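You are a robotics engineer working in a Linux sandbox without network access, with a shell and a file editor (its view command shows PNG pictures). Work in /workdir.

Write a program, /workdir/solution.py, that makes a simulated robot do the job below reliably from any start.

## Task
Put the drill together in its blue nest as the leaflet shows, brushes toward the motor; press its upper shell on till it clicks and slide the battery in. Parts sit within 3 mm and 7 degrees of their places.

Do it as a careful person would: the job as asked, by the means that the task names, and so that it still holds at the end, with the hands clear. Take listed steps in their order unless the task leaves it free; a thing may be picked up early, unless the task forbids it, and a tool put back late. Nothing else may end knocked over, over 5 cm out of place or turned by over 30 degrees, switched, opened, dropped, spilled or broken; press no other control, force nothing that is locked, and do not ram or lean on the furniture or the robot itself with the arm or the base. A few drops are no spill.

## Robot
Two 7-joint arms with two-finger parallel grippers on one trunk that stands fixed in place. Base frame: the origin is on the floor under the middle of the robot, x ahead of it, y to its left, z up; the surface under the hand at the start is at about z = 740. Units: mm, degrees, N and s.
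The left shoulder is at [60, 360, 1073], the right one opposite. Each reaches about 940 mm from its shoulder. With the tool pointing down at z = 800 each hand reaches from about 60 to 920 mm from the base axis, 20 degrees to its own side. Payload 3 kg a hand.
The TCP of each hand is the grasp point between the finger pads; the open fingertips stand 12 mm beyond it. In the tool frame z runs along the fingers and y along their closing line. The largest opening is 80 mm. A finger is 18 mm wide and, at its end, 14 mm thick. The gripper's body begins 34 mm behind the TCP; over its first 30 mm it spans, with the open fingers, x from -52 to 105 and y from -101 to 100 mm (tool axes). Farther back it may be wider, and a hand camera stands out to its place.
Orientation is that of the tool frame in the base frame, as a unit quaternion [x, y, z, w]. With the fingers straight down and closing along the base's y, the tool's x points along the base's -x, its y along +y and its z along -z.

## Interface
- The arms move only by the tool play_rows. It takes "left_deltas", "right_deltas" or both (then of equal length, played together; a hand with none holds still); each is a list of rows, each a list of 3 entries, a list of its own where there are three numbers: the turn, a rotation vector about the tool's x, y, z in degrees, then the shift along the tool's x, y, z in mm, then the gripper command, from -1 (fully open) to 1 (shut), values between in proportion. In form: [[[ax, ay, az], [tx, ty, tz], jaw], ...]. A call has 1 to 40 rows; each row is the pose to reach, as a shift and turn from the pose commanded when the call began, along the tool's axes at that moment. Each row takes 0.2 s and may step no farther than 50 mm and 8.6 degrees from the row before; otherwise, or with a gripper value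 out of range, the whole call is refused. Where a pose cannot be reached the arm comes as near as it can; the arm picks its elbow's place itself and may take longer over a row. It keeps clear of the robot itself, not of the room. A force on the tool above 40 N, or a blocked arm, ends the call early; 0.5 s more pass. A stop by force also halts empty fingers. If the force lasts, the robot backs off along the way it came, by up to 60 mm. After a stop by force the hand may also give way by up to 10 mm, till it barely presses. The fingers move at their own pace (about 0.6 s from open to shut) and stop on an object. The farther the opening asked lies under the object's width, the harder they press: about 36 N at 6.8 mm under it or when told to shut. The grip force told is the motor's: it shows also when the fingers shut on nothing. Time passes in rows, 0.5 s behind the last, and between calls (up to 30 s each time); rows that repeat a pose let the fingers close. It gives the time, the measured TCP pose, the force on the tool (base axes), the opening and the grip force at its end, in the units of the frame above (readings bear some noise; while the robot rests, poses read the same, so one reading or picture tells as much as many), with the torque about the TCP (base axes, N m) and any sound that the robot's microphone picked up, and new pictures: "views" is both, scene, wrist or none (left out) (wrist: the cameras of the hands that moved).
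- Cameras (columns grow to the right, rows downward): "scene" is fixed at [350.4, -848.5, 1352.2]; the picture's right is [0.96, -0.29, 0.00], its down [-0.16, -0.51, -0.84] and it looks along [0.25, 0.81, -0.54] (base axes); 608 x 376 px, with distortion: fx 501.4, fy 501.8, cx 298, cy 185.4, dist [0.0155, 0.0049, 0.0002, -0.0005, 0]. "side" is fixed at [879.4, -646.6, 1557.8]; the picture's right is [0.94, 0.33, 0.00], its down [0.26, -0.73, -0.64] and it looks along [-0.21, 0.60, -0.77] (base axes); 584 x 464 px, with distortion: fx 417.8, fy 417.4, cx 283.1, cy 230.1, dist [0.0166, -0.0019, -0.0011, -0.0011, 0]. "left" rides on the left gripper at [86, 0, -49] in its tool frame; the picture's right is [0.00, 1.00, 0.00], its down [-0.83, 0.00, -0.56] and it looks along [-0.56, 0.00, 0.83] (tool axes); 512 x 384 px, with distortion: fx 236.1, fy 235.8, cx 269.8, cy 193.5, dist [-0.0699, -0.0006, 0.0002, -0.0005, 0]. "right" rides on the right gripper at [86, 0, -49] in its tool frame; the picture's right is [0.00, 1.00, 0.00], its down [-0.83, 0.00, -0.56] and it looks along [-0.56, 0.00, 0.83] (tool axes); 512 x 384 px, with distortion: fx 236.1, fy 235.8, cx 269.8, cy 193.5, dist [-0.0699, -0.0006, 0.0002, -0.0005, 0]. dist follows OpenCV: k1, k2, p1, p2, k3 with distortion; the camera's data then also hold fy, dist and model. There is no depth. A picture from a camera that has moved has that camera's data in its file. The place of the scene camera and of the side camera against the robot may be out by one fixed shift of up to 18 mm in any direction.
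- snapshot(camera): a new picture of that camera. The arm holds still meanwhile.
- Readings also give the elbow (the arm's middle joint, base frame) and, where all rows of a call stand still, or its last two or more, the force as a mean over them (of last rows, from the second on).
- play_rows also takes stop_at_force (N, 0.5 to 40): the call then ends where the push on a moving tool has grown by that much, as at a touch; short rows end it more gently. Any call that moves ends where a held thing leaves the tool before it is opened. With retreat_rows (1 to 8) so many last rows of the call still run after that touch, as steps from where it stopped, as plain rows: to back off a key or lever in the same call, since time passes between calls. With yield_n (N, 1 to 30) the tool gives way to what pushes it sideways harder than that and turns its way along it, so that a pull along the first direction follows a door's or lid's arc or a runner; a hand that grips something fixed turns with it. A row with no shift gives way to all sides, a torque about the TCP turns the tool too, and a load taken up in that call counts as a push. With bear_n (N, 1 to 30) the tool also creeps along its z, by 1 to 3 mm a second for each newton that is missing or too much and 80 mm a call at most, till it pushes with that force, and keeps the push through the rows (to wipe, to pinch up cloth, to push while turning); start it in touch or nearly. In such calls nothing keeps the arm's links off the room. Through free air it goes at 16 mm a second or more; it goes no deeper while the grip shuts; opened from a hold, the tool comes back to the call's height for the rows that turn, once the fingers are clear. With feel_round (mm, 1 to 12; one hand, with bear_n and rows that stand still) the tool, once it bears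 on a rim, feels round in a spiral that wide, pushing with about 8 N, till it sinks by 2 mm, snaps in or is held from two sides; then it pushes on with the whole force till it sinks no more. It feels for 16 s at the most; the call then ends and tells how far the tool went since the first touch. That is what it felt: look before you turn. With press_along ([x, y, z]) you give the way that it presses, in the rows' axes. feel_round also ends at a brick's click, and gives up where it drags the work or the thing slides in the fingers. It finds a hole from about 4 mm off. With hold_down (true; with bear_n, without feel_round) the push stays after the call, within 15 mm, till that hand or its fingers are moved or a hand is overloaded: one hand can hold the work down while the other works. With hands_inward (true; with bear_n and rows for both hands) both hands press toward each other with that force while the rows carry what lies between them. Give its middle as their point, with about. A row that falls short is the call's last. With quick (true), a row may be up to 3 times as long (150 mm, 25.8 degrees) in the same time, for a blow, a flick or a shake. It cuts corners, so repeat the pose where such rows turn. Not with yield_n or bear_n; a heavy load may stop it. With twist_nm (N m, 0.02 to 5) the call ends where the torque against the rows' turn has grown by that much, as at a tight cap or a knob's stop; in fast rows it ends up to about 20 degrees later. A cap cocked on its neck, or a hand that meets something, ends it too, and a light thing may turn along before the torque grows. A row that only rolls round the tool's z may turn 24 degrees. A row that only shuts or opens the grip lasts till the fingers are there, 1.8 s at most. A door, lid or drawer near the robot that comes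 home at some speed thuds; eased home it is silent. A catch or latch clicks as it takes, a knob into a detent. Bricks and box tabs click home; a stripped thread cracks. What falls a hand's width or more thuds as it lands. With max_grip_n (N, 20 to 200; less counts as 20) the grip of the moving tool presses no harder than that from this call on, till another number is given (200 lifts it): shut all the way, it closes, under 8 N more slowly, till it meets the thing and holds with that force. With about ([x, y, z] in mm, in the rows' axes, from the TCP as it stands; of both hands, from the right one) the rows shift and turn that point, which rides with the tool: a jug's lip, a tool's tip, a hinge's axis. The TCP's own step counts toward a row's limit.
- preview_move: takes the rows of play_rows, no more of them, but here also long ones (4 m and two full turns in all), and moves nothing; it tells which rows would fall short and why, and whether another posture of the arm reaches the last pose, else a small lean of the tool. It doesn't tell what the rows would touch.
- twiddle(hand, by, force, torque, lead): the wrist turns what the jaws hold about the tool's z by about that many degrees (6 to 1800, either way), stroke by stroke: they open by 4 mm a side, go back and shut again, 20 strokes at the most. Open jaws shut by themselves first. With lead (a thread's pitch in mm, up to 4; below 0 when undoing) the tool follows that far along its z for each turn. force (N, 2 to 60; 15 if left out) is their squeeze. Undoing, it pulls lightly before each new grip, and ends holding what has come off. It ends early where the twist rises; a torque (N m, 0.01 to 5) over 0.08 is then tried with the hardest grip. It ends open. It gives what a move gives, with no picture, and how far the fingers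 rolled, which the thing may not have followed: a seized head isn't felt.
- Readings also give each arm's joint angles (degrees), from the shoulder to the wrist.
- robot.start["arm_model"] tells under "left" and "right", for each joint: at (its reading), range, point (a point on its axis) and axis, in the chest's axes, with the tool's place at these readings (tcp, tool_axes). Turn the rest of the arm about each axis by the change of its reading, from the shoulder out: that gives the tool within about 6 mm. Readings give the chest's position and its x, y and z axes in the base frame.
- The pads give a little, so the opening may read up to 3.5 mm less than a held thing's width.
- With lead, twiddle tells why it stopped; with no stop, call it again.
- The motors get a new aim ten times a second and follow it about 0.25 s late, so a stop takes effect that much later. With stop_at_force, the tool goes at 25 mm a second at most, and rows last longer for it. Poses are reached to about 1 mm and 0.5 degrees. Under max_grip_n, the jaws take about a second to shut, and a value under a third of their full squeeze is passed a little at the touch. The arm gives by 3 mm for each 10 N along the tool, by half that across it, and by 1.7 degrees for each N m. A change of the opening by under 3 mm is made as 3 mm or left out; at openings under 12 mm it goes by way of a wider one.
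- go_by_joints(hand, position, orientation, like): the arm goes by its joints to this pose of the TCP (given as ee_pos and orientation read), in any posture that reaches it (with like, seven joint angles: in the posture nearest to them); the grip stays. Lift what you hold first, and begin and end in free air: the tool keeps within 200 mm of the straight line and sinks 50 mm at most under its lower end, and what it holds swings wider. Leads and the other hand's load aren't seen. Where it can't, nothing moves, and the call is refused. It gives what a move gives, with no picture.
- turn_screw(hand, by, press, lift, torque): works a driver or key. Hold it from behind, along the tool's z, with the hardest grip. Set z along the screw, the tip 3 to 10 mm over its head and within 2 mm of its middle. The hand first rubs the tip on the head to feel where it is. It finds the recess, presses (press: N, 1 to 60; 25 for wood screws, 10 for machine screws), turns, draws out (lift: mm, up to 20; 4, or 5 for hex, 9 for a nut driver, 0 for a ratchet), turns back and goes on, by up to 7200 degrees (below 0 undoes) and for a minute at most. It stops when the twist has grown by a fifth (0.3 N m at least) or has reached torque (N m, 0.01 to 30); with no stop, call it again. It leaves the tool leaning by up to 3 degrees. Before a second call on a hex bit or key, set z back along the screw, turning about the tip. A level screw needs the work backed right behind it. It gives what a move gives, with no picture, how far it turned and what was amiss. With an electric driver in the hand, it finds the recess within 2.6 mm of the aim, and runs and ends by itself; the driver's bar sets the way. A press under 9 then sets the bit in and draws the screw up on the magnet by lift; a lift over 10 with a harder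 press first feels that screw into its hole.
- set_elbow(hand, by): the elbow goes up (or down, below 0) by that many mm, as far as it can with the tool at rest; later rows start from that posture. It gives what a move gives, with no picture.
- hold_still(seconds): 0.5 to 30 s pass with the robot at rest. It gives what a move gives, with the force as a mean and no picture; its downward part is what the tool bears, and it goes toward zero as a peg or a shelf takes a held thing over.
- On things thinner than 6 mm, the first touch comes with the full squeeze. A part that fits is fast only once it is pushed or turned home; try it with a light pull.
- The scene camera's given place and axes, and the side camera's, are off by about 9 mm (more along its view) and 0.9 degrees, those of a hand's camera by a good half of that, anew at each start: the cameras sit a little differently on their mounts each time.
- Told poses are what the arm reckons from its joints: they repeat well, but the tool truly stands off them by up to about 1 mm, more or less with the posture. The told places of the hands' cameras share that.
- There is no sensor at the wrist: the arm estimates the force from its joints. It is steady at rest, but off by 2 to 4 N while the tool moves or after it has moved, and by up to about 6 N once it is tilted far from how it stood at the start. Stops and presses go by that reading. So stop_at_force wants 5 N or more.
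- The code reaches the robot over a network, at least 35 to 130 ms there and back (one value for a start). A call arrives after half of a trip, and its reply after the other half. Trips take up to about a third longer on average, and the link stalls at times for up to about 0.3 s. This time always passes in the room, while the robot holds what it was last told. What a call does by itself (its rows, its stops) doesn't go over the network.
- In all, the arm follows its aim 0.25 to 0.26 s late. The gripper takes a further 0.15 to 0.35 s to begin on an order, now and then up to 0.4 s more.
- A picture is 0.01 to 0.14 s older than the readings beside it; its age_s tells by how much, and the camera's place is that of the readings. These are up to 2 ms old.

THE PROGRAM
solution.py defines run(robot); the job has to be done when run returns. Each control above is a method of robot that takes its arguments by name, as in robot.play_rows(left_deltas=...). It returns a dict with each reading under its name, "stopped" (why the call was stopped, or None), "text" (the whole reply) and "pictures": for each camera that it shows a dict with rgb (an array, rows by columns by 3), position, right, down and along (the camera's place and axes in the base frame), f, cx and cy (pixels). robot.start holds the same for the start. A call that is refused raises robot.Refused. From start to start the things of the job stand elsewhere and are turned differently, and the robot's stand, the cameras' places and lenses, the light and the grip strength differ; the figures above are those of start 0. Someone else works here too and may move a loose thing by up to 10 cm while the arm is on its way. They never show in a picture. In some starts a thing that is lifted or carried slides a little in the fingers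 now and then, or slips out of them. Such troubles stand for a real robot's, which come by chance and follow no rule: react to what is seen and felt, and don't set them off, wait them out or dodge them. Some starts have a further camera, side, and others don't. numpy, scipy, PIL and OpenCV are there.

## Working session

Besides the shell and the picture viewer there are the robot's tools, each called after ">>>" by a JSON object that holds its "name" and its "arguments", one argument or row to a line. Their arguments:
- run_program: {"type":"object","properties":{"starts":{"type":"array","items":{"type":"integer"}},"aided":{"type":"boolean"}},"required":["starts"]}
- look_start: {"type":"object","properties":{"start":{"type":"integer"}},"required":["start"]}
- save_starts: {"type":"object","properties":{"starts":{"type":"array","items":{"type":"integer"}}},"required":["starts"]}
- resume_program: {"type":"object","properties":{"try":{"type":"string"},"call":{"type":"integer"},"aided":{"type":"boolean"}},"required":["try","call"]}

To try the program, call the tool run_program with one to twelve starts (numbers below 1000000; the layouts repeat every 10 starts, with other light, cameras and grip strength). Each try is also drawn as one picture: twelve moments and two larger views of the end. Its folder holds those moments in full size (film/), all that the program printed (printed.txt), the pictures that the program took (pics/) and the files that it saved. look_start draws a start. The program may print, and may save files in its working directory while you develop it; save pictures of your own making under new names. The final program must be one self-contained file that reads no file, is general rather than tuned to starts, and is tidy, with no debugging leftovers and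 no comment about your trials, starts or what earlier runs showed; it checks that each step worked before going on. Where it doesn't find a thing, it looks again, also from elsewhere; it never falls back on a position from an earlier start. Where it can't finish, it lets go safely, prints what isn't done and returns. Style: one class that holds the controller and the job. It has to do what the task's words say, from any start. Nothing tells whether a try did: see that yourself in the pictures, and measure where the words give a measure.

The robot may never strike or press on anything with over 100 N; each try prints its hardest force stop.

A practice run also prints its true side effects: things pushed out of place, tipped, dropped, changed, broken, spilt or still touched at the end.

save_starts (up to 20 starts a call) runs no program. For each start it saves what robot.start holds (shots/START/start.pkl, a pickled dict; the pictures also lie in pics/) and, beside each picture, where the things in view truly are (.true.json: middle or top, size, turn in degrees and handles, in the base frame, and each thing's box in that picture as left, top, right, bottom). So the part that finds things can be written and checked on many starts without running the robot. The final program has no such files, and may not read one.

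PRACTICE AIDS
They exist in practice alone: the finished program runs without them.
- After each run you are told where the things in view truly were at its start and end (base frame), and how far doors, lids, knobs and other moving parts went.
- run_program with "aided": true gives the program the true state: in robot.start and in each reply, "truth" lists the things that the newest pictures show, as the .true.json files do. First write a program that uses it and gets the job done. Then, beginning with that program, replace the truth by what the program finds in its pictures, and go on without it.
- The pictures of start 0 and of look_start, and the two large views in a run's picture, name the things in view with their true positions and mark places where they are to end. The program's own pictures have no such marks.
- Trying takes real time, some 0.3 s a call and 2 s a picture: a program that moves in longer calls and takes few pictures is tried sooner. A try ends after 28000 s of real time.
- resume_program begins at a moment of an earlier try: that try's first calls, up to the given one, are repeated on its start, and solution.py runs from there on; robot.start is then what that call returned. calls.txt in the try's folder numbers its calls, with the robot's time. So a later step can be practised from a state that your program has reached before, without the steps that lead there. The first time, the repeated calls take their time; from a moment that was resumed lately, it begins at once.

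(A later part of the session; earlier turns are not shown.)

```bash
                hand.aim = self.tool(hand)
                return False
        return True

    def move(self, hand, *tools, step=35.0, look=False):
        """Go through free air along straight lines; with look, returns the view from the end."""
        if not self.play(hand, self.path(hand, (hand.aim,) + tools, step), look):
            raise RuntimeError(f"the {hand.name} arm stopped short: {self.reading['stopped']}")
        return self.view(hand) if look else None

    def feel(self, hand, tool, step, force=7, look=False):
        """Go to a pose, stopping at a touch; tells whether it got there."""
        return self.play(hand, self.path(hand, (hand.aim, tool), step), look, stop_at_force=force)

    def settle(self, hand, point, goal, tolerance, way=(0, 0, 0)):
        """Correct what the joints' friction leaves, till a point that rides on the tool is at its goal.

        With a way, the tool creeps along it, and only the miss across it counts.
        """
        for _ in range(6):
            miss = goal - apply(self.tool(hand), point)
            miss -= np.multiply(way, miss @ way)
            if length(miss) < tolerance:
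                return
            self.play(hand, [pose(0.7 * miss + np.multiply(way, 0.4)) @ hand.aim])

    def ease(self, hand):
        """Take back a push: aim at where the tool is."""
        self.move(hand, pose(self.tool(hand)[:3, 3] - hand.aim[:3, 3]) @ hand.aim)

    def set_gap(self, hand, gap, look=False):
        hand.gap = float(np.clip(gap, 0, 80))
        self.play(hand, [hand.aim] * 4, look)

    def prepare(self, hand):
        """Get the other arm out of the way, and this one out of a posture that has wound itself up."""
        self.park(self.hands[hand is self.hands[0]])
        if not hand.load and abs(self.read(hand, "joint angles")[2]) > 45:
            self.park(hand)

    def travel(self, hand, goal, look=False):
        self.prepare(hand)
        return self.cross(hand, goal, look)

    def cross(self, hand, goal, look=False):
        """Rise, cross over by a free way and come down on the goal."""
        start, end = at_cruise(hand.aim), at_cruise(goal)
        ways = [[start, end]]
        for shift in [pose((0, 0, 30))] + [pose((-back, 0, back / 2)) for back in (60, 130, 200)]:
            ways += [[start, shift @ start, end], [start, shift @ end, end], [start, shift @ start, shift @ end, end]]
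        hub = np.array([540, 100 * hand.side, CRUISE + 70])
        ways.append([start] + [pose(hub - tool[:3, 3]) @ tool for tool in (start, end)] + [end])
        least = min(4, *(self.room(tool, hand.gap, load=hand.load) - 1 for tool in (start, end)))
        reach = min(0, self.slack(hand, start)) - 4
        for way in ways:
            if all(self.slack(hand, tool) > reach and self.room(tool, hand.gap, load=hand.load) > least
                   for tool in self.path(hand, way, 20)[:-1]):
                return self.move(hand, *way, goal, look=look)
        raise RuntimeError(f"no free way for the {hand.name} hand")

    def park(self, hand):
        """Lift a hand high over the other arm's way, in the arm's first posture."""
        spot = [660, 330 * hand.side, TABLE + 540]
        if length(hand.aim[:3, 3] - spot) < 20:
            return
        if hand.aim[2, 3] < TABLE + 270:
            self.cross(hand, tool_pose([560, 200 * hand.side, TABLE + 280, 0, 0, 0]))
        self.reading = self.robot.go_by_joints(hand=hand.name, position=spot, orientation=[0, 1, 0, 0],
                                               like=hand.posture.tolist())
        trace("note", "parked", hand.name, self.read(hand, "joint angles"), self.reading["stopped"])  # dev
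        hand.aim = self.tool(hand)

    def peer(self, hand, place, yaw=0):
        """The view from over a place, shifted as far as reach and room demand."""
        for back in sorted(range(-150, 400, 15), key=abs):
            tool = tool_pose([*(place + back * unit(hand.shoulder - place) * (1, 1, 0)), yaw, 0, 0])
            if self.slack(hand, tool) > 5 and self.room(tool, 80, most=20) > 15:
                self.move(hand, at_cruise(hand.aim))
                hand.gap = 80.0
                return self.travel(hand, tool, look=True)
        raise RuntimeError("no place to look from")

    def peer_round(self, hand, place, height, turns):
        """Views from over a place with the hand turned in several ways."""
        place = np.r_[place[:2], TABLE + height]
        return [self.peer(hand, place, self.easy_yaw(hand, place) + turn) for turn in turns]

    def overlook(self, hand, tool, point):
        """The view of a point from as steeply above as may be, with the hand turned as for the tool pose."""
        for shift in (60, 40, 20, 0, -20):
            spot = at_cruise(pose(-shift * unit(tool[:3, 0] * (1, 1, 0))) @ tool)
            _, down, depth = apply(inverse(spot @ hand.camera), point)
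            if down > -0.55 * depth and self.slack(hand, spot) > 0 and self.room(spot, hand.gap, load=hand.load) > 4:
                return self.travel(hand, spot, look=True)
        return self.travel(hand, at_cruise(tool), look=True)

    # ------------------------------------------------------------ finding things

    def find_nest(self):
        body, views = self.sketch.shape, [hand.first_view for hand in self.hands]
        for hand in [None] + self.hands:
            if hand:
                views.append(self.peer(hand, np.array([480, 200 * hand.side, TABLE + 330])))
            found = identify(body, [evidence(view, []) for view in views],
                             grid(np.array([620, 0, TABLE + body.middle[2]]), (220, 360), 15),
                             yawed(np.eye(3), range(0, 360, 10)), [self.table], 15, 4)
            if found and found.score > 0.2:
                self.sketch.pose = self.shell.pose = self.plate.pose = found.pose
                return
        raise RuntimeError("the nest is not in sight")

    def overview(self, hand):
        """Views of the hand's side of the table."""
        return [self.peer(hand, self.shell.pose[:3, 3] + (x, y * hand.side, 150))
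                for x, y in ((-88, 90), (87, 90), (87, 300), (-88, 300), (-263, 300), (-263, 90))]

    def calibrate_hand(self, hand):
        """Find where the camera truly sits, from turned views of the nest; returns the overview it took."""
        centre, sketch = middle(self.sketch), self.sketch
        turned = self.peer_round(hand, centre, 115, -hand.side * np.array([120, 40, -40, -120]))
        seen = [polish(sketch.shape, [evidence(view, [])], centre, sketch.pose[:3, :3], [], 14, 3) for view in turned]
        (place, shift), *_ = np.linalg.lstsq([[1, -view.tool[:2, 0] @ [1, 1j]] for view in turned],
                                             [(item or sketch).pose[:2, 3] @ [1, 1j] for item in seen], rcond=None)
        self.shell.pose = self.plate.pose = pose((place.real, place.imag, TABLE), heading(self.shell.pose))
        overview = self.overview(hand)
        hand.camera = calibrate(turned + overview, pose((shift.real, -shift.imag, 0)) @ hand.mount,
                                [self.shell, self.plate], [self.table])
        trace("calib", hand, self, turned + overview, shift)  # dev
        return overview

    def survey(self):
        """Find the nest, the leaflets beside it and the parts."""
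        self.find_nest()
        views = [view for hand in self.hands for view in self.calibrate_hand(hand)]
        atlas, foot = [evidence(view, [self.shell]) for view in views], self.shell.pose[:3, 3] + (150, 0, 0)
        for _ in range(2):
            shown = [maps for side in SIDES for maps in best_maps(atlas, foot + (0, 160 * side, 0), 2)]
            frame = find_card(shown, foot, 130) if shown else None
            if frame is not None:
                self.cards.append(thing(leaflet(), frame))
                foot = frame[:3, 3] - (0, 560, 0)
        for maps in atlas:
            maps.free &= ~cover(maps.view, self.cards)
        for part in sorted(self.parts, key=lambda part: BOLDEST_FIRST.index(part.kind.name)):
            spots = grid(self.shell.pose[:3, 3] - (45, 0, 0), FIELD, max(4, part.shape.radius / 9))
            found = self.search(part, atlas, spots[self.elbow_room(spots, part, 3) >= 3], part.kind.downs[:1])
            if found and found.score > 0.1:
                part.pose, part.lost = found.pose, False
                for maps in atlas:
                    maps.free &= ~cover(maps.view, [part])

    def elbow_room(self, spots, part, most):
        """How far spots on the table lie from everything but a part; no more than most is told."""
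        room = np.full(len(spots), float(most))
        for item in self.things(part):
            near = np.flatnonzero(length(spots - middle(item)) < item.shape.radius + most + 10)
            room[near] = np.minimum(room[near],
                                    clearance(item.shape, apply(inverse(item.pose), spots[near] + (0, 0, 5))))
        return room

    def search(self, part, atlas, spots, downs):
        """The best match of a part that rests over one of the spots with one of the directions down."""
        body, matches = part.shape, []
        for down in downs:
            upright = down[2] == -1
            yaws = np.arange(0, part.kind.symmetry if upright else 360, 15 if body.radius > 40 else 22.5)
            height = (body.corners @ down).max() - body.middle @ down
            found = identify(body, atlas, spots + (0, 0, height), yawed(levelling(down), yaws),
                             [self.shell, self.plate, self.table], max(4, body.radius / 9))
            trace("found", part, found, down)  # dev
            if found:
                matches.append((found.score + 0.03 * upright, found))
        return max(matches, key=lambda match: match[0], default=(0, None))[1]

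    def rummage(self, part, views, centre, reach, least):
        """Search views for a part in any attitude, also on what stands at the centre; tells whether it is found."""
        others = [other for other in self.parts if other is not part and not other.lost]
        beneath = np.r_[centre[:2], TABLE + 12][None]
        hidden = [other for other in others if clearance(other.shape, apply(inverse(other.pose), beneath)) > 0]
        spots, eye = grid(np.r_[centre[:2], TABLE], reach, max(4, part.shape.radius / 9)), centre + (0, 0, 1e4)
        share = cast([self.table, self.plate, self.shell] + others, eye, spots)[0]
        spots[:, 2] = eye[2] + np.minimum(share, 1) * (TABLE - eye[2])
        found = self.search(part, [evidence(view, hidden + self.cards) for view in views], spots, part.kind.downs)
        if found and found.score > least:
            part.pose = found.pose
            return True
        return False

    def relocate(self, part):
        """Look for a part round where it was last seen, then all over the table."""
        def nearer_hand():
            return min(self.hands, key=lambda hand: length(hand.shoulder - middle(part)) + 100 * hand.side)

        for widely in (False, True)[part.pose is None:]:
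            if widely:
                centre, reach = self.shell.pose[:3, 3] - (45, 0, 0), np.add(FIELD, 50)
                views = [view for hand in self.hands for view in self.overview(hand)]
            else:
                centre, reach = middle(part), 140
                views = [self.peer(nearer_hand(), np.r_[centre[:2] + offset, TABLE + 160])
                         for offset in ((-60, -70), (-60, 70), (70, 70), (70, -70))]
            if self.rummage(part, views, centre, reach, 0.1):
                views = self.peer_round(nearer_hand(), middle(part), 95, (-100, 0, 100))
                if self.rummage(part, views, middle(part), 13, 0.17):
                    part.lost = False
                    return
        raise RuntimeError(f"the {part.kind.name} is not to be found")

    def recognise(self, part, views):
        """Fit a part near its believed pose, trying the quarter turns in which it may look alike."""
        atlas, scene = [evidence(view, []) for view in views], self.around(part)
        alike = part.shape.radius < 20 and part.pose[2, 2] > 0.9
        turns = yawed(part.pose[:3, :3], range(0, part.kind.symmetry if alike else 1, 90))
        found = [polish(part.shape, atlas, middle(part), turn, scene, 3, 9) for turn in turns]
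        best = max(filter(None, found), key=lambda item: item.score, default=None)
        newest = best and scores(atlas[-1], part.shape, middle(best)[None], best.pose[None, :3, :3]).item()
        trace("recognise", part, found, newest)  # dev
        if not best or best.score < 0.17 or newest < 0.05:
            part.lost = True
            raise RuntimeError(f"the {part.kind.name} is not where it was")
        if part.kind.symmetry < 90 and alike:
            best.pose = centred(part.shape, middle(best), part.pose[:3, :3])
        turned = length(six(inverse(part.pose) @ best.pose)[3:]) > 20
        part.pose = best.pose
        if turned:
            raise RuntimeError(f"the {part.kind.name} stands otherwise than it seemed")

    def measure_shell(self, views):
        """Follow the shell, which has some play in its nest."""
        top, seat = (self.lid, self.lid.seat) if self.lid.home else (self.shell, np.eye(4))
        before = self.shell.pose  # dev
        fit = refine(top, views, self.around(top), (1, 1, 0.7, 0.15, 0.15, 0.4))
        frame = top.pose @ inverse(seat)
        self.shell.pose = pose(frame[:3, 3], heading(frame))
        trace("fit", "shell", top, views, fit, self, six(inverse(before) @ self.shell.pose))  # dev
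        for part in self.parts:
            if part.home:
                part.pose = self.shell.pose @ part.seat

    def is_seated(self, part, views):
        """Whether views show a part at its place in the shell."""
        seat = part.pose = self.shell.pose @ part.seat
        seen = thing(part.shape, seat)
        fit = refine(seen, views, self.around(part), (2, 2, 2, 4, 4, 4))
        error = six(inverse(seat) @ seen.pose)
        trace("fit", "seated " + part.kind.name, seen, views, fit, self, error)  # dev
        turn = length(error[3:5] if part.kind.symmetry < 90 else error[3:])
        return fit[0] > 0.2 and length(middle(seen) - middle(part)) < 3.5 and turn < 11

    # ------------------------------------------------------------ planning

    def grips(self, part, tilt=0):
        """Ways to hold an upright part: the tool's pose in the part's frame, the width and a weight against it."""
        rise = TIP * (np.cos(np.radians(tilt)) - 1) + 9 * abs(np.sin(np.radians(tilt)))
        return [Record(tool=tool_pose([x, y, z + rise, direction + flip, tilt, 0]), width=width, weight=weight)
                for (x, y, z, direction, width, weight), flip in product(part.kind.grips, (-90, 90))]

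    def access(self, hand, part, tool, width):
        """The cost of a tool pose at a part, infinite where it can't be taken, and the opening to use."""
        slack = min(self.slack(hand, tool), self.slack(hand, at_cruise(tool)))
        for play in (13, 9, 6) if slack > 0 else ():
            room = self.room(tool, width + play, part, 3) if width + play <= 80 else 0
            if room > 1:
                astray = abs(apply(tool, self.palm.corners)[:, 1] - self.shell.pose[1, 3]).max() - FIELD[1]
                failures = sum(name == hand.name and length(six(inverse(other) @ tool)) < 10
                               for name, other in part.failed)
                return (13 - play + 2 * (3 - room) + max(0, 30 - slack) / 4 + max(0, astray) / 8 + 6 * failures,
                        width + play)
        return np.inf, None

    def direct_plans(self, part, frame):
        """The ways to take a part from an upright pose straight to its seat, the best first."""
        plans, entry = [], self.shell.pose @ part.seat @ part.kind.entry
        for hand, grip in product(self.hands, self.grips(part)):
            cost, release = self.access(hand, part, entry @ grip.tool, grip.width)
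            for spin in range(0, 360, part.kind.symmetry) if release else ():
                start = frame @ pose(yaw=spin)
                price, gap = self.access(hand, part, start @ grip.tool, grip.width)
                if gap:
                    plans.append(Record(cost=cost + price + 6 * grip.weight + (hand.side > 0), part=part, hand=hand,
                                        start=start, reach=grip.tool, gap=gap, grip=grip, goal=entry,
                                        release=release, final=True))
        return sorted(plans, key=lambda plan: plan.cost)

    def leaning_takes(self, part):
        """Takes of an upright part, from plain to awkward; it lines up with the fingers as they close."""
        for askew in ([(0, 0)], [(0, s * 18) for s in SIDES], [(s * 12, 0) for s in SIDES],
                      [(0, s * 33) for s in SIDES], list(product((-20, 20), (-22, 0, 22)))):
            yield [Record(cost=abs(tilt) / 4 + 2 * grip.weight, start=part.pose @ pose(yaw=spin), grip=grip,
                          reach=pivot(grip.tool[:3, 3], yaw=twist) @ grip.tool @ pivot((0, 0, 5), roll=roll),
                          down=part.kind.downs[0])
                   for (roll, twist), tilt, spin in product(askew, (0, 12, -12, 24, -22, 35, 45),
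                                                            range(0, 180, max(part.kind.symmetry, 30)))
                   for grip in self.grips(part, tilt)]

    def tipping_takes(self, part):
        """Takes of a fallen part from which the wrist can tip it upright, or from its head on to its side."""
        body, now, takes = part.shape, -part.pose[2, :3], []
        downs = part.kind.downs[:1] if now[2] < 0.7 else part.kind.downs[1:5]
        for down, tilt, depth in product(downs, (55, 60, 65, 70, 78), (1, 4, 10, 24)):
            side = unit(now - down * (now @ down))
            tool = pose()
            tool[:3, :3] = np.c_[-side, np.cross(side, down), -down] @ tool_pose([0, 0, 0, 0, tilt, 0])[:3, :3]
            corner = body.middle + down * ((body.corners @ down).min() + depth - body.middle @ down)
            corner = corner + side * min((body.corners @ side).max() - body.middle @ side, 12)
            corner = corner - now * max(0, corner @ now + 2 - (body.corners @ now).max())
            tool[:3, 3] = corner - tool[:3, :3] @ (9, 0, TIP)
            low, high = between_fingers(body, tool)
            grip = Record(tool=tool @ pose((0, (low + high) / 2, 0)), width=high - low)
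            if grip.width > 5:
                takes.append(Record(cost=abs(tilt - 65) / 5 + 4 / depth, start=part.pose, grip=grip, reach=grip.tool,
                                    down=down))
        yield takes

    def free_spots(self, part):
        """Places with room about them to set a part down, the handiest first."""
        handy = np.array([520, 0, TABLE])
        spots = grid(handy, (100, 260), 20)
        room = self.elbow_room(spots, part, part.shape.radius + 35) - part.shape.radius
        order = np.argsort(length(spots - handy) - 8 * room)
        return list(spots[order[room[order] > 5][:8]])

    def relay_plans(self, part):
        """Ways to bring a part to a better place or attitude; a fallen one may be set on the upper shell."""
        upright, spots = part.pose[2, 2] > 0.9, self.free_spots(part)
        if not upright and part.shape.radius < 40 and not self.lid.lost:
            spots = spots[:2] + [apply(self.lid.pose, point) for point in ((16, 0, 24), (10, -32, 24))]
        for takes in self.leaning_takes(part) if upright else self.tipping_takes(part):
            plans = []
            for hand, take in product(self.hands, takes):
                wide = max(take.grip.width, 2 * max(np.abs(between_fingers(part.shape, take.reach))))
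                cost, gap = self.access(hand, part, take.start @ take.reach, wide)
                if gap:
                    plans.append(Record(**dict(vars(take), cost=take.cost + cost), part=part, hand=hand, gap=gap,
                                        release=take.grip.width + 6, final=False))
            for plan in sorted(plans, key=lambda plan: plan.cost)[:5 if upright else 40]:
                landing = levelling(plan.start[:3, :3] @ plan.down) @ plan.start[:3, :3]
                for spot, turn in product(spots, yawed(landing, (0, 45, -45, 90, -90, 135, -135, 180))):
                    plan.goal = standing(part.shape, spot, turn)
                    if self.access(plan.hand, part, plan.goal @ plan.grip.tool, plan.grip.width)[0] < 5 and (
                            not upright or any(onward.cost < 25 for onward in self.direct_plans(part, plan.goal))):
                        yield plan

    def in_reach(self, plan):
        """Whether the robot says that the arm can follow a plan."""
        hand, take, put = plan.hand, plan.start @ plan.reach, plan.goal @ plan.grip.tool
        self.prepare(hand)
        way = [hand.aim, at_cruise(take), take, at_cruise(take), at_cruise(put), put]
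        reply = self.robot.preview_move(**self.rows(hand, self.path(hand, way, 250, 30)[:40]))
        if "short" in reply["text"]: trace("note", "preview", hand.name, self.stance(hand, take), self.stance(hand, put), reply["text"][:200])  # dev
        return "fall short" not in reply["text"]

    def choose_plan(self, part):
        """The next move toward seating a part, which may be to clear a neighbour out of the way."""
        direct = self.direct_plans(part, part.pose) if part.pose[2, 2] > 0.9 else []
        loose = [other for other in self.parts if other is not part and not other.home and not other.lost]
        near = [other for other in loose if distance(part, [other], 60) < 60]
        near.sort(key=lambda other: distance(part, [other], 60))
        doubtful = None
        for plans in [direct[:4]] + [islice(self.relay_plans(mover), 24) for mover in [part] + near]:
            for plan in plans:
                if self.in_reach(plan):
                    return plan
                doubtful = doubtful or Record(**vars(plan))
        if not doubtful:
            part.lost = True
            raise RuntimeError(f"there is no way to take the {part.kind.name}")
        return doubtful

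    # ------------------------------------------------------------ handling

    def pick(self, plan):
        part, hand = plan.part, plan.hand
        part.pose, hand.gap = plan.start, plan.gap
        views = [self.overlook(hand, part.pose @ plan.reach, middle(part))]
        self.recognise(part, views)
        tool, top = part.pose @ plan.reach, apply(part.pose, part.shape.corners)[:, 2].max()
        views.append(self.move(hand, at_cruise(tool), raised(tool, top + 22 - tool[2, 3]), look=True))
        self.recognise(part, views)
        if not self.feel(hand, part.pose @ plan.reach, 5, look=True):
            raise RuntimeError(f"the fingers met something on the way to the {part.kind.name}")
        views.append(self.view(hand))
        self.recognise(part, views)
        up = abs(part.pose[2, :3])
        spins = part.kind.symmetry < 90 and up[2] > 0.9
        fit = refine(part, views, self.around(part), np.r_[2 - 1.3 * up, 0.1 + 4 * up * (not spins)])
        trace("fit", "before grip", part, views[1:], fit, self, six(inverse(self.tool(hand)) @ part.pose @ plan.reach))  # dev
        place = (part.pose @ plan.reach)[:3, 3]
        self.settle(hand, np.zeros(3), place, 1.2)
        self.set_gap(hand, 0)
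        part.width = self.read(hand, "finger_gap")
        if not plan.grip.width - 4 < part.width < (plan.grip.width + 2 if plan.final else plan.gap - 2):
            part.lost = True
            self.set_gap(hand, plan.gap)
            raise RuntimeError(f"the fingers did not close on the {part.kind.name}")
        part.hold = pose(apply(inverse(self.tool(hand)), place) * (1, 0, 1)) @ inverse(plan.grip.tool)
        hand.load = part
        self.set_gap(hand, 0, True); self.inspect_hold(hand, self.view(hand), True)  # dev
        self.move(hand, raised(hand.aim, 15), step=5)

    def inspect_hold(self, hand, view, dry=False):
        part = hand.load
        part.pose = view.tool @ part.hold
        seen = thing(part.shape, part.pose)  # dev
        fit = refine(seen, [view], self.around(part), (2, 2, 2, 4, 4, 4), (7, 4, 2.5, 1.5, 1.5))  # dev
        trace("fit", "in hand free", seen, [view], fit, self, six(inverse(view.tool) @ seen.pose @ inverse(part.hold)))  # dev
        if dry: return  # dev
        seen = thing(part.shape, part.pose)
        refine(seen, [view], self.around(part), np.r_[0.5 * abs(part.hold[1, :3]) + (0, 0, 2), 0.3, 0.3, 0.5])
        shift = six(inverse(view.tool) @ seen.pose @ inverse(part.hold))
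        part.hold = pose((0, 0.6 * shift[1], 0)) @ part.hold
        view.near.append(thing(part.shape, part.pose))

    def let_go(self, hand, gap):
        """Open the fingers and rise from the part; returns the view from before rising."""
        self.ease(hand)
        part, hand.load = hand.load, None
        part.pose = self.tool(hand) @ part.hold
        self.set_gap(hand, max(gap, 13), look=True)
        view = self.view(hand)
        self.move(hand, raised(hand.aim, 28), step=7)
        return view

    def set_down(self, hand, goal):
        part, tool = hand.load, goal @ inverse(hand.load.hold)
        self.travel(hand, raised(tool, 10))
        self.feel(hand, raised(tool, -1), 1.5, 6)
        self.let_go(hand, part.width + 7)
        part.pose = goal

    def push_in(self, hand, goal):
        """Push the held part along its last straight stretch; tells whether it got to the goal."""
        part = hand.load
        way = goal[:3, :3] @ -unit(part.kind.back)

        def rest():
            return (goal[:3, 3] - apply(self.tool(hand), part.hold[:3, 3])) @ way

        self.move(hand, goal @ pose(part.kind.back) @ inverse(part.hold))
        self.settle(hand, part.hold[:3, 3], goal[:3, 3], 0.4, way)
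        trace("note", "over", six(inverse(goal) @ self.tool(hand) @ part.hold))  # dev
        beyond = 5 if part is self.battery else 1.5 * (part.kind.entry[2, 3] == 0)
        self.feel(hand, pose(way * (rest() + beyond)) @ hand.aim, 1.2, 9)
        trace("note", "down", part.kind.name, six(inverse(goal) @ self.tool(hand) @ part.hold))  # dev
        if part is self.battery and rest() < 20:
            self.feel(hand, pose(way * (rest() + 7)) @ hand.aim, 1.2, 20)
            trace("note", "slid", six(inverse(goal) @ self.tool(hand) @ part.hold))  # dev
        if rest() < 3:
            return True
        self.move(hand, pose(way * (rest() - length(part.kind.back))) @ hand.aim, step=5)
        return False

    def seat(self, plan):
        """Bring the held part to its place, trying a little aside where it catches, and let go of it."""
        part, hand = plan.part, plan.hand

        def entry():
            return self.shell.pose @ part.seat @ part.kind.entry

        def hover():
            return raised(entry() @ pose(part.kind.back) @ inverse(part.hold), 3)

        views = [self.overlook(hand, hover(), entry()[:3, 3])]
        self.inspect_hold(hand, views[0])
        self.measure_shell(views)
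        self.move(hand, at_cruise(hover()))
        for sidestep in SIDESTEPS:
            views.append(self.move(hand, hover(), step=20, look=True))
            self.inspect_hold(hand, views[-1])
            self.measure_shell(views)
            if self.push_in(hand, entry() @ pose(1.1 * np.insert(sidestep, abs(part.kind.back).argmax(), 0))):
                break
            views = []
        else:
            raise RuntimeError(f"the {part.kind.name} does not go in")
        if part.kind.lean:
            self.feel(hand, hand.aim @ part.hold @ pivot((0, 0, 5), roll=part.kind.lean) @ inverse(part.hold), 0.5, 9)
        if part is self.lid:
            self.feel(hand, raised(hand.aim, -11), 0.8, 28)
        views = [self.let_go(hand, plan.release)]
        views.append(self.overlook(hand, at_cruise(hover()) if part.kind.lean else hand.aim, middle(part)))
        part.home = self.is_seated(part, views)
        if not part.home:
            views = self.peer_round(hand, middle(part), 100, (-90, 0, 90))
            self.measure_shell(views)
            part.home = self.is_seated(part, views)
        if not part.home:
            part.lost = True
            raise RuntimeError(f"the {part.kind.name} does not sit in its place")

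    def press_lid(self):
        """Press on the upper shell with shut fingers till its catch is heard."""
        hand = self.hands[0]
        for point in ((10, -35), (0, 0), (19, -85)):
            if not self.latched:
                tool = self.lid.pose @ tool_pose([*point, 24 + TIP + 6, 90, 0, 0])
                hand.gap = 0.0
                self.travel(hand, tool)
                self.feel(hand, raised(tool, -20), 0.8, 32)
                self.move(hand, raised(tool, 20))
        if not self.latched:
            raise RuntimeError("the upper shell does not click")

    # ------------------------------------------------------------ the steps

    def advance(self, part):
        """Make one move toward seating a part."""
        if part.lost:
            self.relocate(part)
        plan = self.choose_plan(part)
        trace("plan", plan, self)  # dev
        hand = plan.hand
        if plan.final and (part is self.lid or part is self.battery):
            views = self.peer_round(hand, middle(self.shell), 112, (-80, 0, 80))
            self.measure_shell(views)
            [self.is_seated(other, views) for other in self.parts if other.home]  # dev
        try:
            self.pick(plan)
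            if plan.final:
                self.seat(plan)
            else:
                self.set_down(hand, plan.goal)
        except (RuntimeError, self.robot.Refused):
            plan.part.failed.append((hand.name, plan.start @ plan.reach))
            if hand.load:
                self.put_back(hand, plan.start @ plan.reach @ hand.load.hold if not plan.final else plan.start)
            raise

    def put_back(self, hand, frame):
        """Set the held part down where it came from or, failing that, gently on what is beneath it."""
        try:
            self.set_down(hand, frame)
        except (RuntimeError, self.robot.Refused):
            if hand.load:
                hand.load.lost = True
                self.feel(hand, raised(hand.aim, TABLE + TIP - hand.aim[2, 3]), 3, 6)
                self.let_go(hand, hand.load.width + 10)

    def persist(self, step, is_done, attempts):
        """Repeat a step till it has worked; tells whether it has."""
        for _ in range(attempts):
            if is_done():
                break
            try:
                step()
            except (RuntimeError, self.robot.Refused) as trouble:
                print(f"Setback: {trouble}.")
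        return is_done()

    def assemble(self):
        if not self.persist(self.survey, lambda: not all(part.lost for part in self.parts), 2):
            return
        for part in self.parts:
            trace("checkpoint", self)  # dev
            if not self.persist(lambda: self.advance(part), lambda: part.home, 12):
                return
            if self.lid.home and not self.persist(self.press_lid, lambda: self.latched, 2):
                return

    def run(self):
        self.assemble()
        trace("checkpoint", self)  # dev
        for hand in self.hands:
            self.persist(lambda: self.park(hand), lambda: hand.aim[2, 3] > TABLE + 500, 2)
        undone = [f"the {part.kind.name} is not in its place" for part in self.parts if not part.home]
        undone += ["the upper shell has not clicked"] * (self.lid.home and not self.latched)
        print("Not done: " + "; ".join(undone) + "." if undone else "The drill is together.")


def run(robot):
    DrillJob(robot).run()
E
sed -i 's/^from itertools import product/from itertools import islice, product/' src/a_geom.py
python3 - <<'E'
s=open('/workdir/dev/wrap.py').read()
s=s.replace("""        part, it, job = a
        p('found', part.kind.name, it and (_f(middle(it), 0), round(heading(it.pose)), round(it.score, 2)))""","""        part, it, down = a
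        p('found', part.kind.name, _f(down), it and (_f(middle(it), 0), round(heading(it.pose)), round(it.score, 2)))""")
s=s.replace("""        part, found, views, job = a
        p('  recognise', part.kind.name, [it and round(it.score, 2) for it in found])""","""        part, found, newest = a
        p('  recognise', part.kind.name, [it and round(it.score, 2) for it in found], 'newest', newest and round(newest, 2))""")
a=s.index("        part, plan, job = a"); b=s.index("    elif what == 'checkpoint'")
s=s[:a]+"""        plan, job = a
        p('PLAN', plan.part.kind.name, plan.hand.name, 'cost %.0f' % plan.cost, 'at', _f(job.stance(plan.hand, plan.start @ plan.reach), 0), 'w %.0f %.0f %.0f' % (plan.grip.width, plan.gap, plan.release), '' if plan.final else 'to ' + _f(job.stance(plan.hand, plan.goal @ plan.grip.tool), 0), 'cpu %.0f t %.0f' % (time.process_time(), DEV.time))
"""+s[b:]
s=s.replace("sound = [l for l in r['text'].split('\\n') if 'sound' in l.lower() or 'heard' in l.lower()]","sound = ['HEARD ' + str(r['heard'])] if r.get('heard') else []")
s=s.replace("r['stopped'] or '', *sound)","(r['stopped'] or '').split('; the commanded')[0].replace('the force on the tool changed by as much as was asked', 'touch'), *sound, *[k + ': ' + str(r[k])[:150] for k in r if 'reach' in k or 'short' in k])")
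s=s.replace("        job.survey = lambda: None\n","")
s=s.replace("        install = job.install; job.install = lambda part: None if part.home else install(part)\n","")
s=s.replace("        first = [h.__dict__.pop('first_view', None) for h in job.hands]\n","        for h in job.hands: h.__dict__.pop('first_view', None)\n")
s=s.replace("""    print('cpu %.0f real""","""    print(*[l for l in open('trace.txt') if l.startswith(('Setback', 'Not done', 'The drill'))][-8:], sep='', end='')
    print('cpu %.0f real""")
s=s.replace("    finally: sys.stdout = real","    finally: sys.stdout.flush(); sys.stdout = real")
s=s.replace("if tag != 'shell': _tile","if tag != 'shell' and len(views) < 3: _tile")
open('/workdir/dev/wrap.py','w').write(s)
E
cat > dev/t20.py <<'E'
# plans for all layouts from the true poses
exec(open('dev/lay.py').read().split("if __name__")[0])
for s in map(int,sys.argv[1:]):
    job=mk(s); job.in_reach=lambda plan:True; out=[]; t0=time.time()
    for p in job.parts: p.lost=False
    for p in job.parts:
        txt=p.kind.name[:5]+':'
        for k in range(4):
            try: pl=job.choose_plan(p)
            except RuntimeError: txt+='NONE'; break
            st=job.stance(pl.hand,pl.start@pl.reach); tw=six(inverse(pl.grip.tool)@pl.reach)[3:]
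            txt+=('' if pl.part is p else '['+pl.part.kind.name[:4]+']')+f"{pl.hand.name[0]}{pl.cost:.0f}"+(f"w{pl.grip.weight}" if pl.grip.weight else '')
            if pl.final: break
            txt+=f"(t{st[4]:.0f} r{st[5]:.0f} x{length(tw):.0f})>"; pl.part.pose=pl.goal
        p.pose=job.shell.pose@p.seat; p.home=True; out.append(txt)
    print(s,'%.0fs'%(time.time()-t0),*out,flush=True)
E
export OMP_NUM_THREADS=1 OPENBLAS_NUM_THREADS=1; python3 dev/build.py; (python3 dev/t20.py 0 1 2 3 4 & python3 dev/t20.py 5 6 7 8 9; wait) 2>&1 | sort
```

```text
1626 lines
0 9s brush:r9 brush:l32w3(t45 r0 x0)>r2 dust :r8w2(t12 r0 x0)>r3 rever:r3 work :r0 speed:r0 belt :l1 motor:l10 gear :l14 termi:r0 contr:r3 capac:r2 trigg:r15w1 upper:r2 batte:l1
1 9s brush:r2 brush:r6 dust :r3 rever:r3 work :r8(t12 r0 x0)>r0 speed:r1 belt :r0 motor:r22w3(t35 r0 x0)>r4 gear :l28w3 termi:l5 contr:l6(t-22 r0 x0)>r3 capac:l0(t0 r0 x0)>r2 trigg:r6w1 upper:r1 batte:r0
2 10s brush:l22 brush:l0(t0 r0 x0)>r2 dust :l0(t0 r0 x0)>r3 rever:l11w1 work :l7w1(t12 r0 x0)>r9w1 speed:r9w1(t-12 r0 x0)>r0 belt :r0 motor:r4 gear :r0 termi:r0 contr:r3 capac:l6 trigg:r6w1 upper:r0 batte:r0
3 10s brush:r2 brush:r4 dust :r3 rever:l4 work :l14w1 speed:r7 belt :r4 motor:r0(t0 r0 x0)>r4 gear :l8 termi:l11w1(t24 r0 x0)>r0 contr:r3 capac:r2 trigg:r6w1 upper:r1 batte:r0
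4 10s brush:r2 brush:r2 dust :r3 rever:r3 work :r0 speed:r5 belt :l11 motor:r6(t-12 r0 x0)>r8 gear :l8 termi:r0 contr:r5w1(t-12 r-12 x12)>r3 capac:l3 trigg:r15w1 upper:r0 batte:r0
5 10s brush:l10 brush:r9 dust :r9 rever:r5 work :l30w1(t-22 r-0 x0)>r0 speed:r7 belt :l1 motor:l12 gear :l13 termi:r0 contr:l4 capac:r6(t24 r0 x0)>r2 trigg:r6w1 upper:r3 batte:l1
6 12s brush:r5(t12 r0 x0)>r2 brush:NONE dust :l1(t0 r0 x0)>r3 rever:r6 work :r0 speed:r0 belt :r2 motor:l11 gear :l3 termi:r0 contr:r3 capac:r2 trigg:r6w1 upper:r1 batte:r0
7 7s brush:l6 brush:r2 dust :r3 rever:l4 work :r0 speed:l5 belt :l7 motor:l13w3(t-12 r0 x0)>r4 gear :l1 termi:r0 contr:r3 capac:l7 trigg:l7w1 upper:r2 batte:r0
8 10s brush:r2 brush:r7 dust :r5 rever:r8 work :l2 speed:r0 belt :r2 motor:l10 gear :l8 termi:r1 contr:r3 capac:r5(t12 r0 x0)>r2 trigg:r6w1 upper:r0 batte:l1
9 15s brush:r2 brush:l6(t0 r0 x0)>r2 dust :r3 rever:r12 work :r0 speed:l8 belt :l1 motor:r16w3(t24 r0 x0)>r4 gear :l12w3(t24 r0 x18)>r5 termi:r4w1(t0 r0 x0)>r0 contr:r3 capac:r2 trigg:r6w1 upper:r2 batte:r0
```

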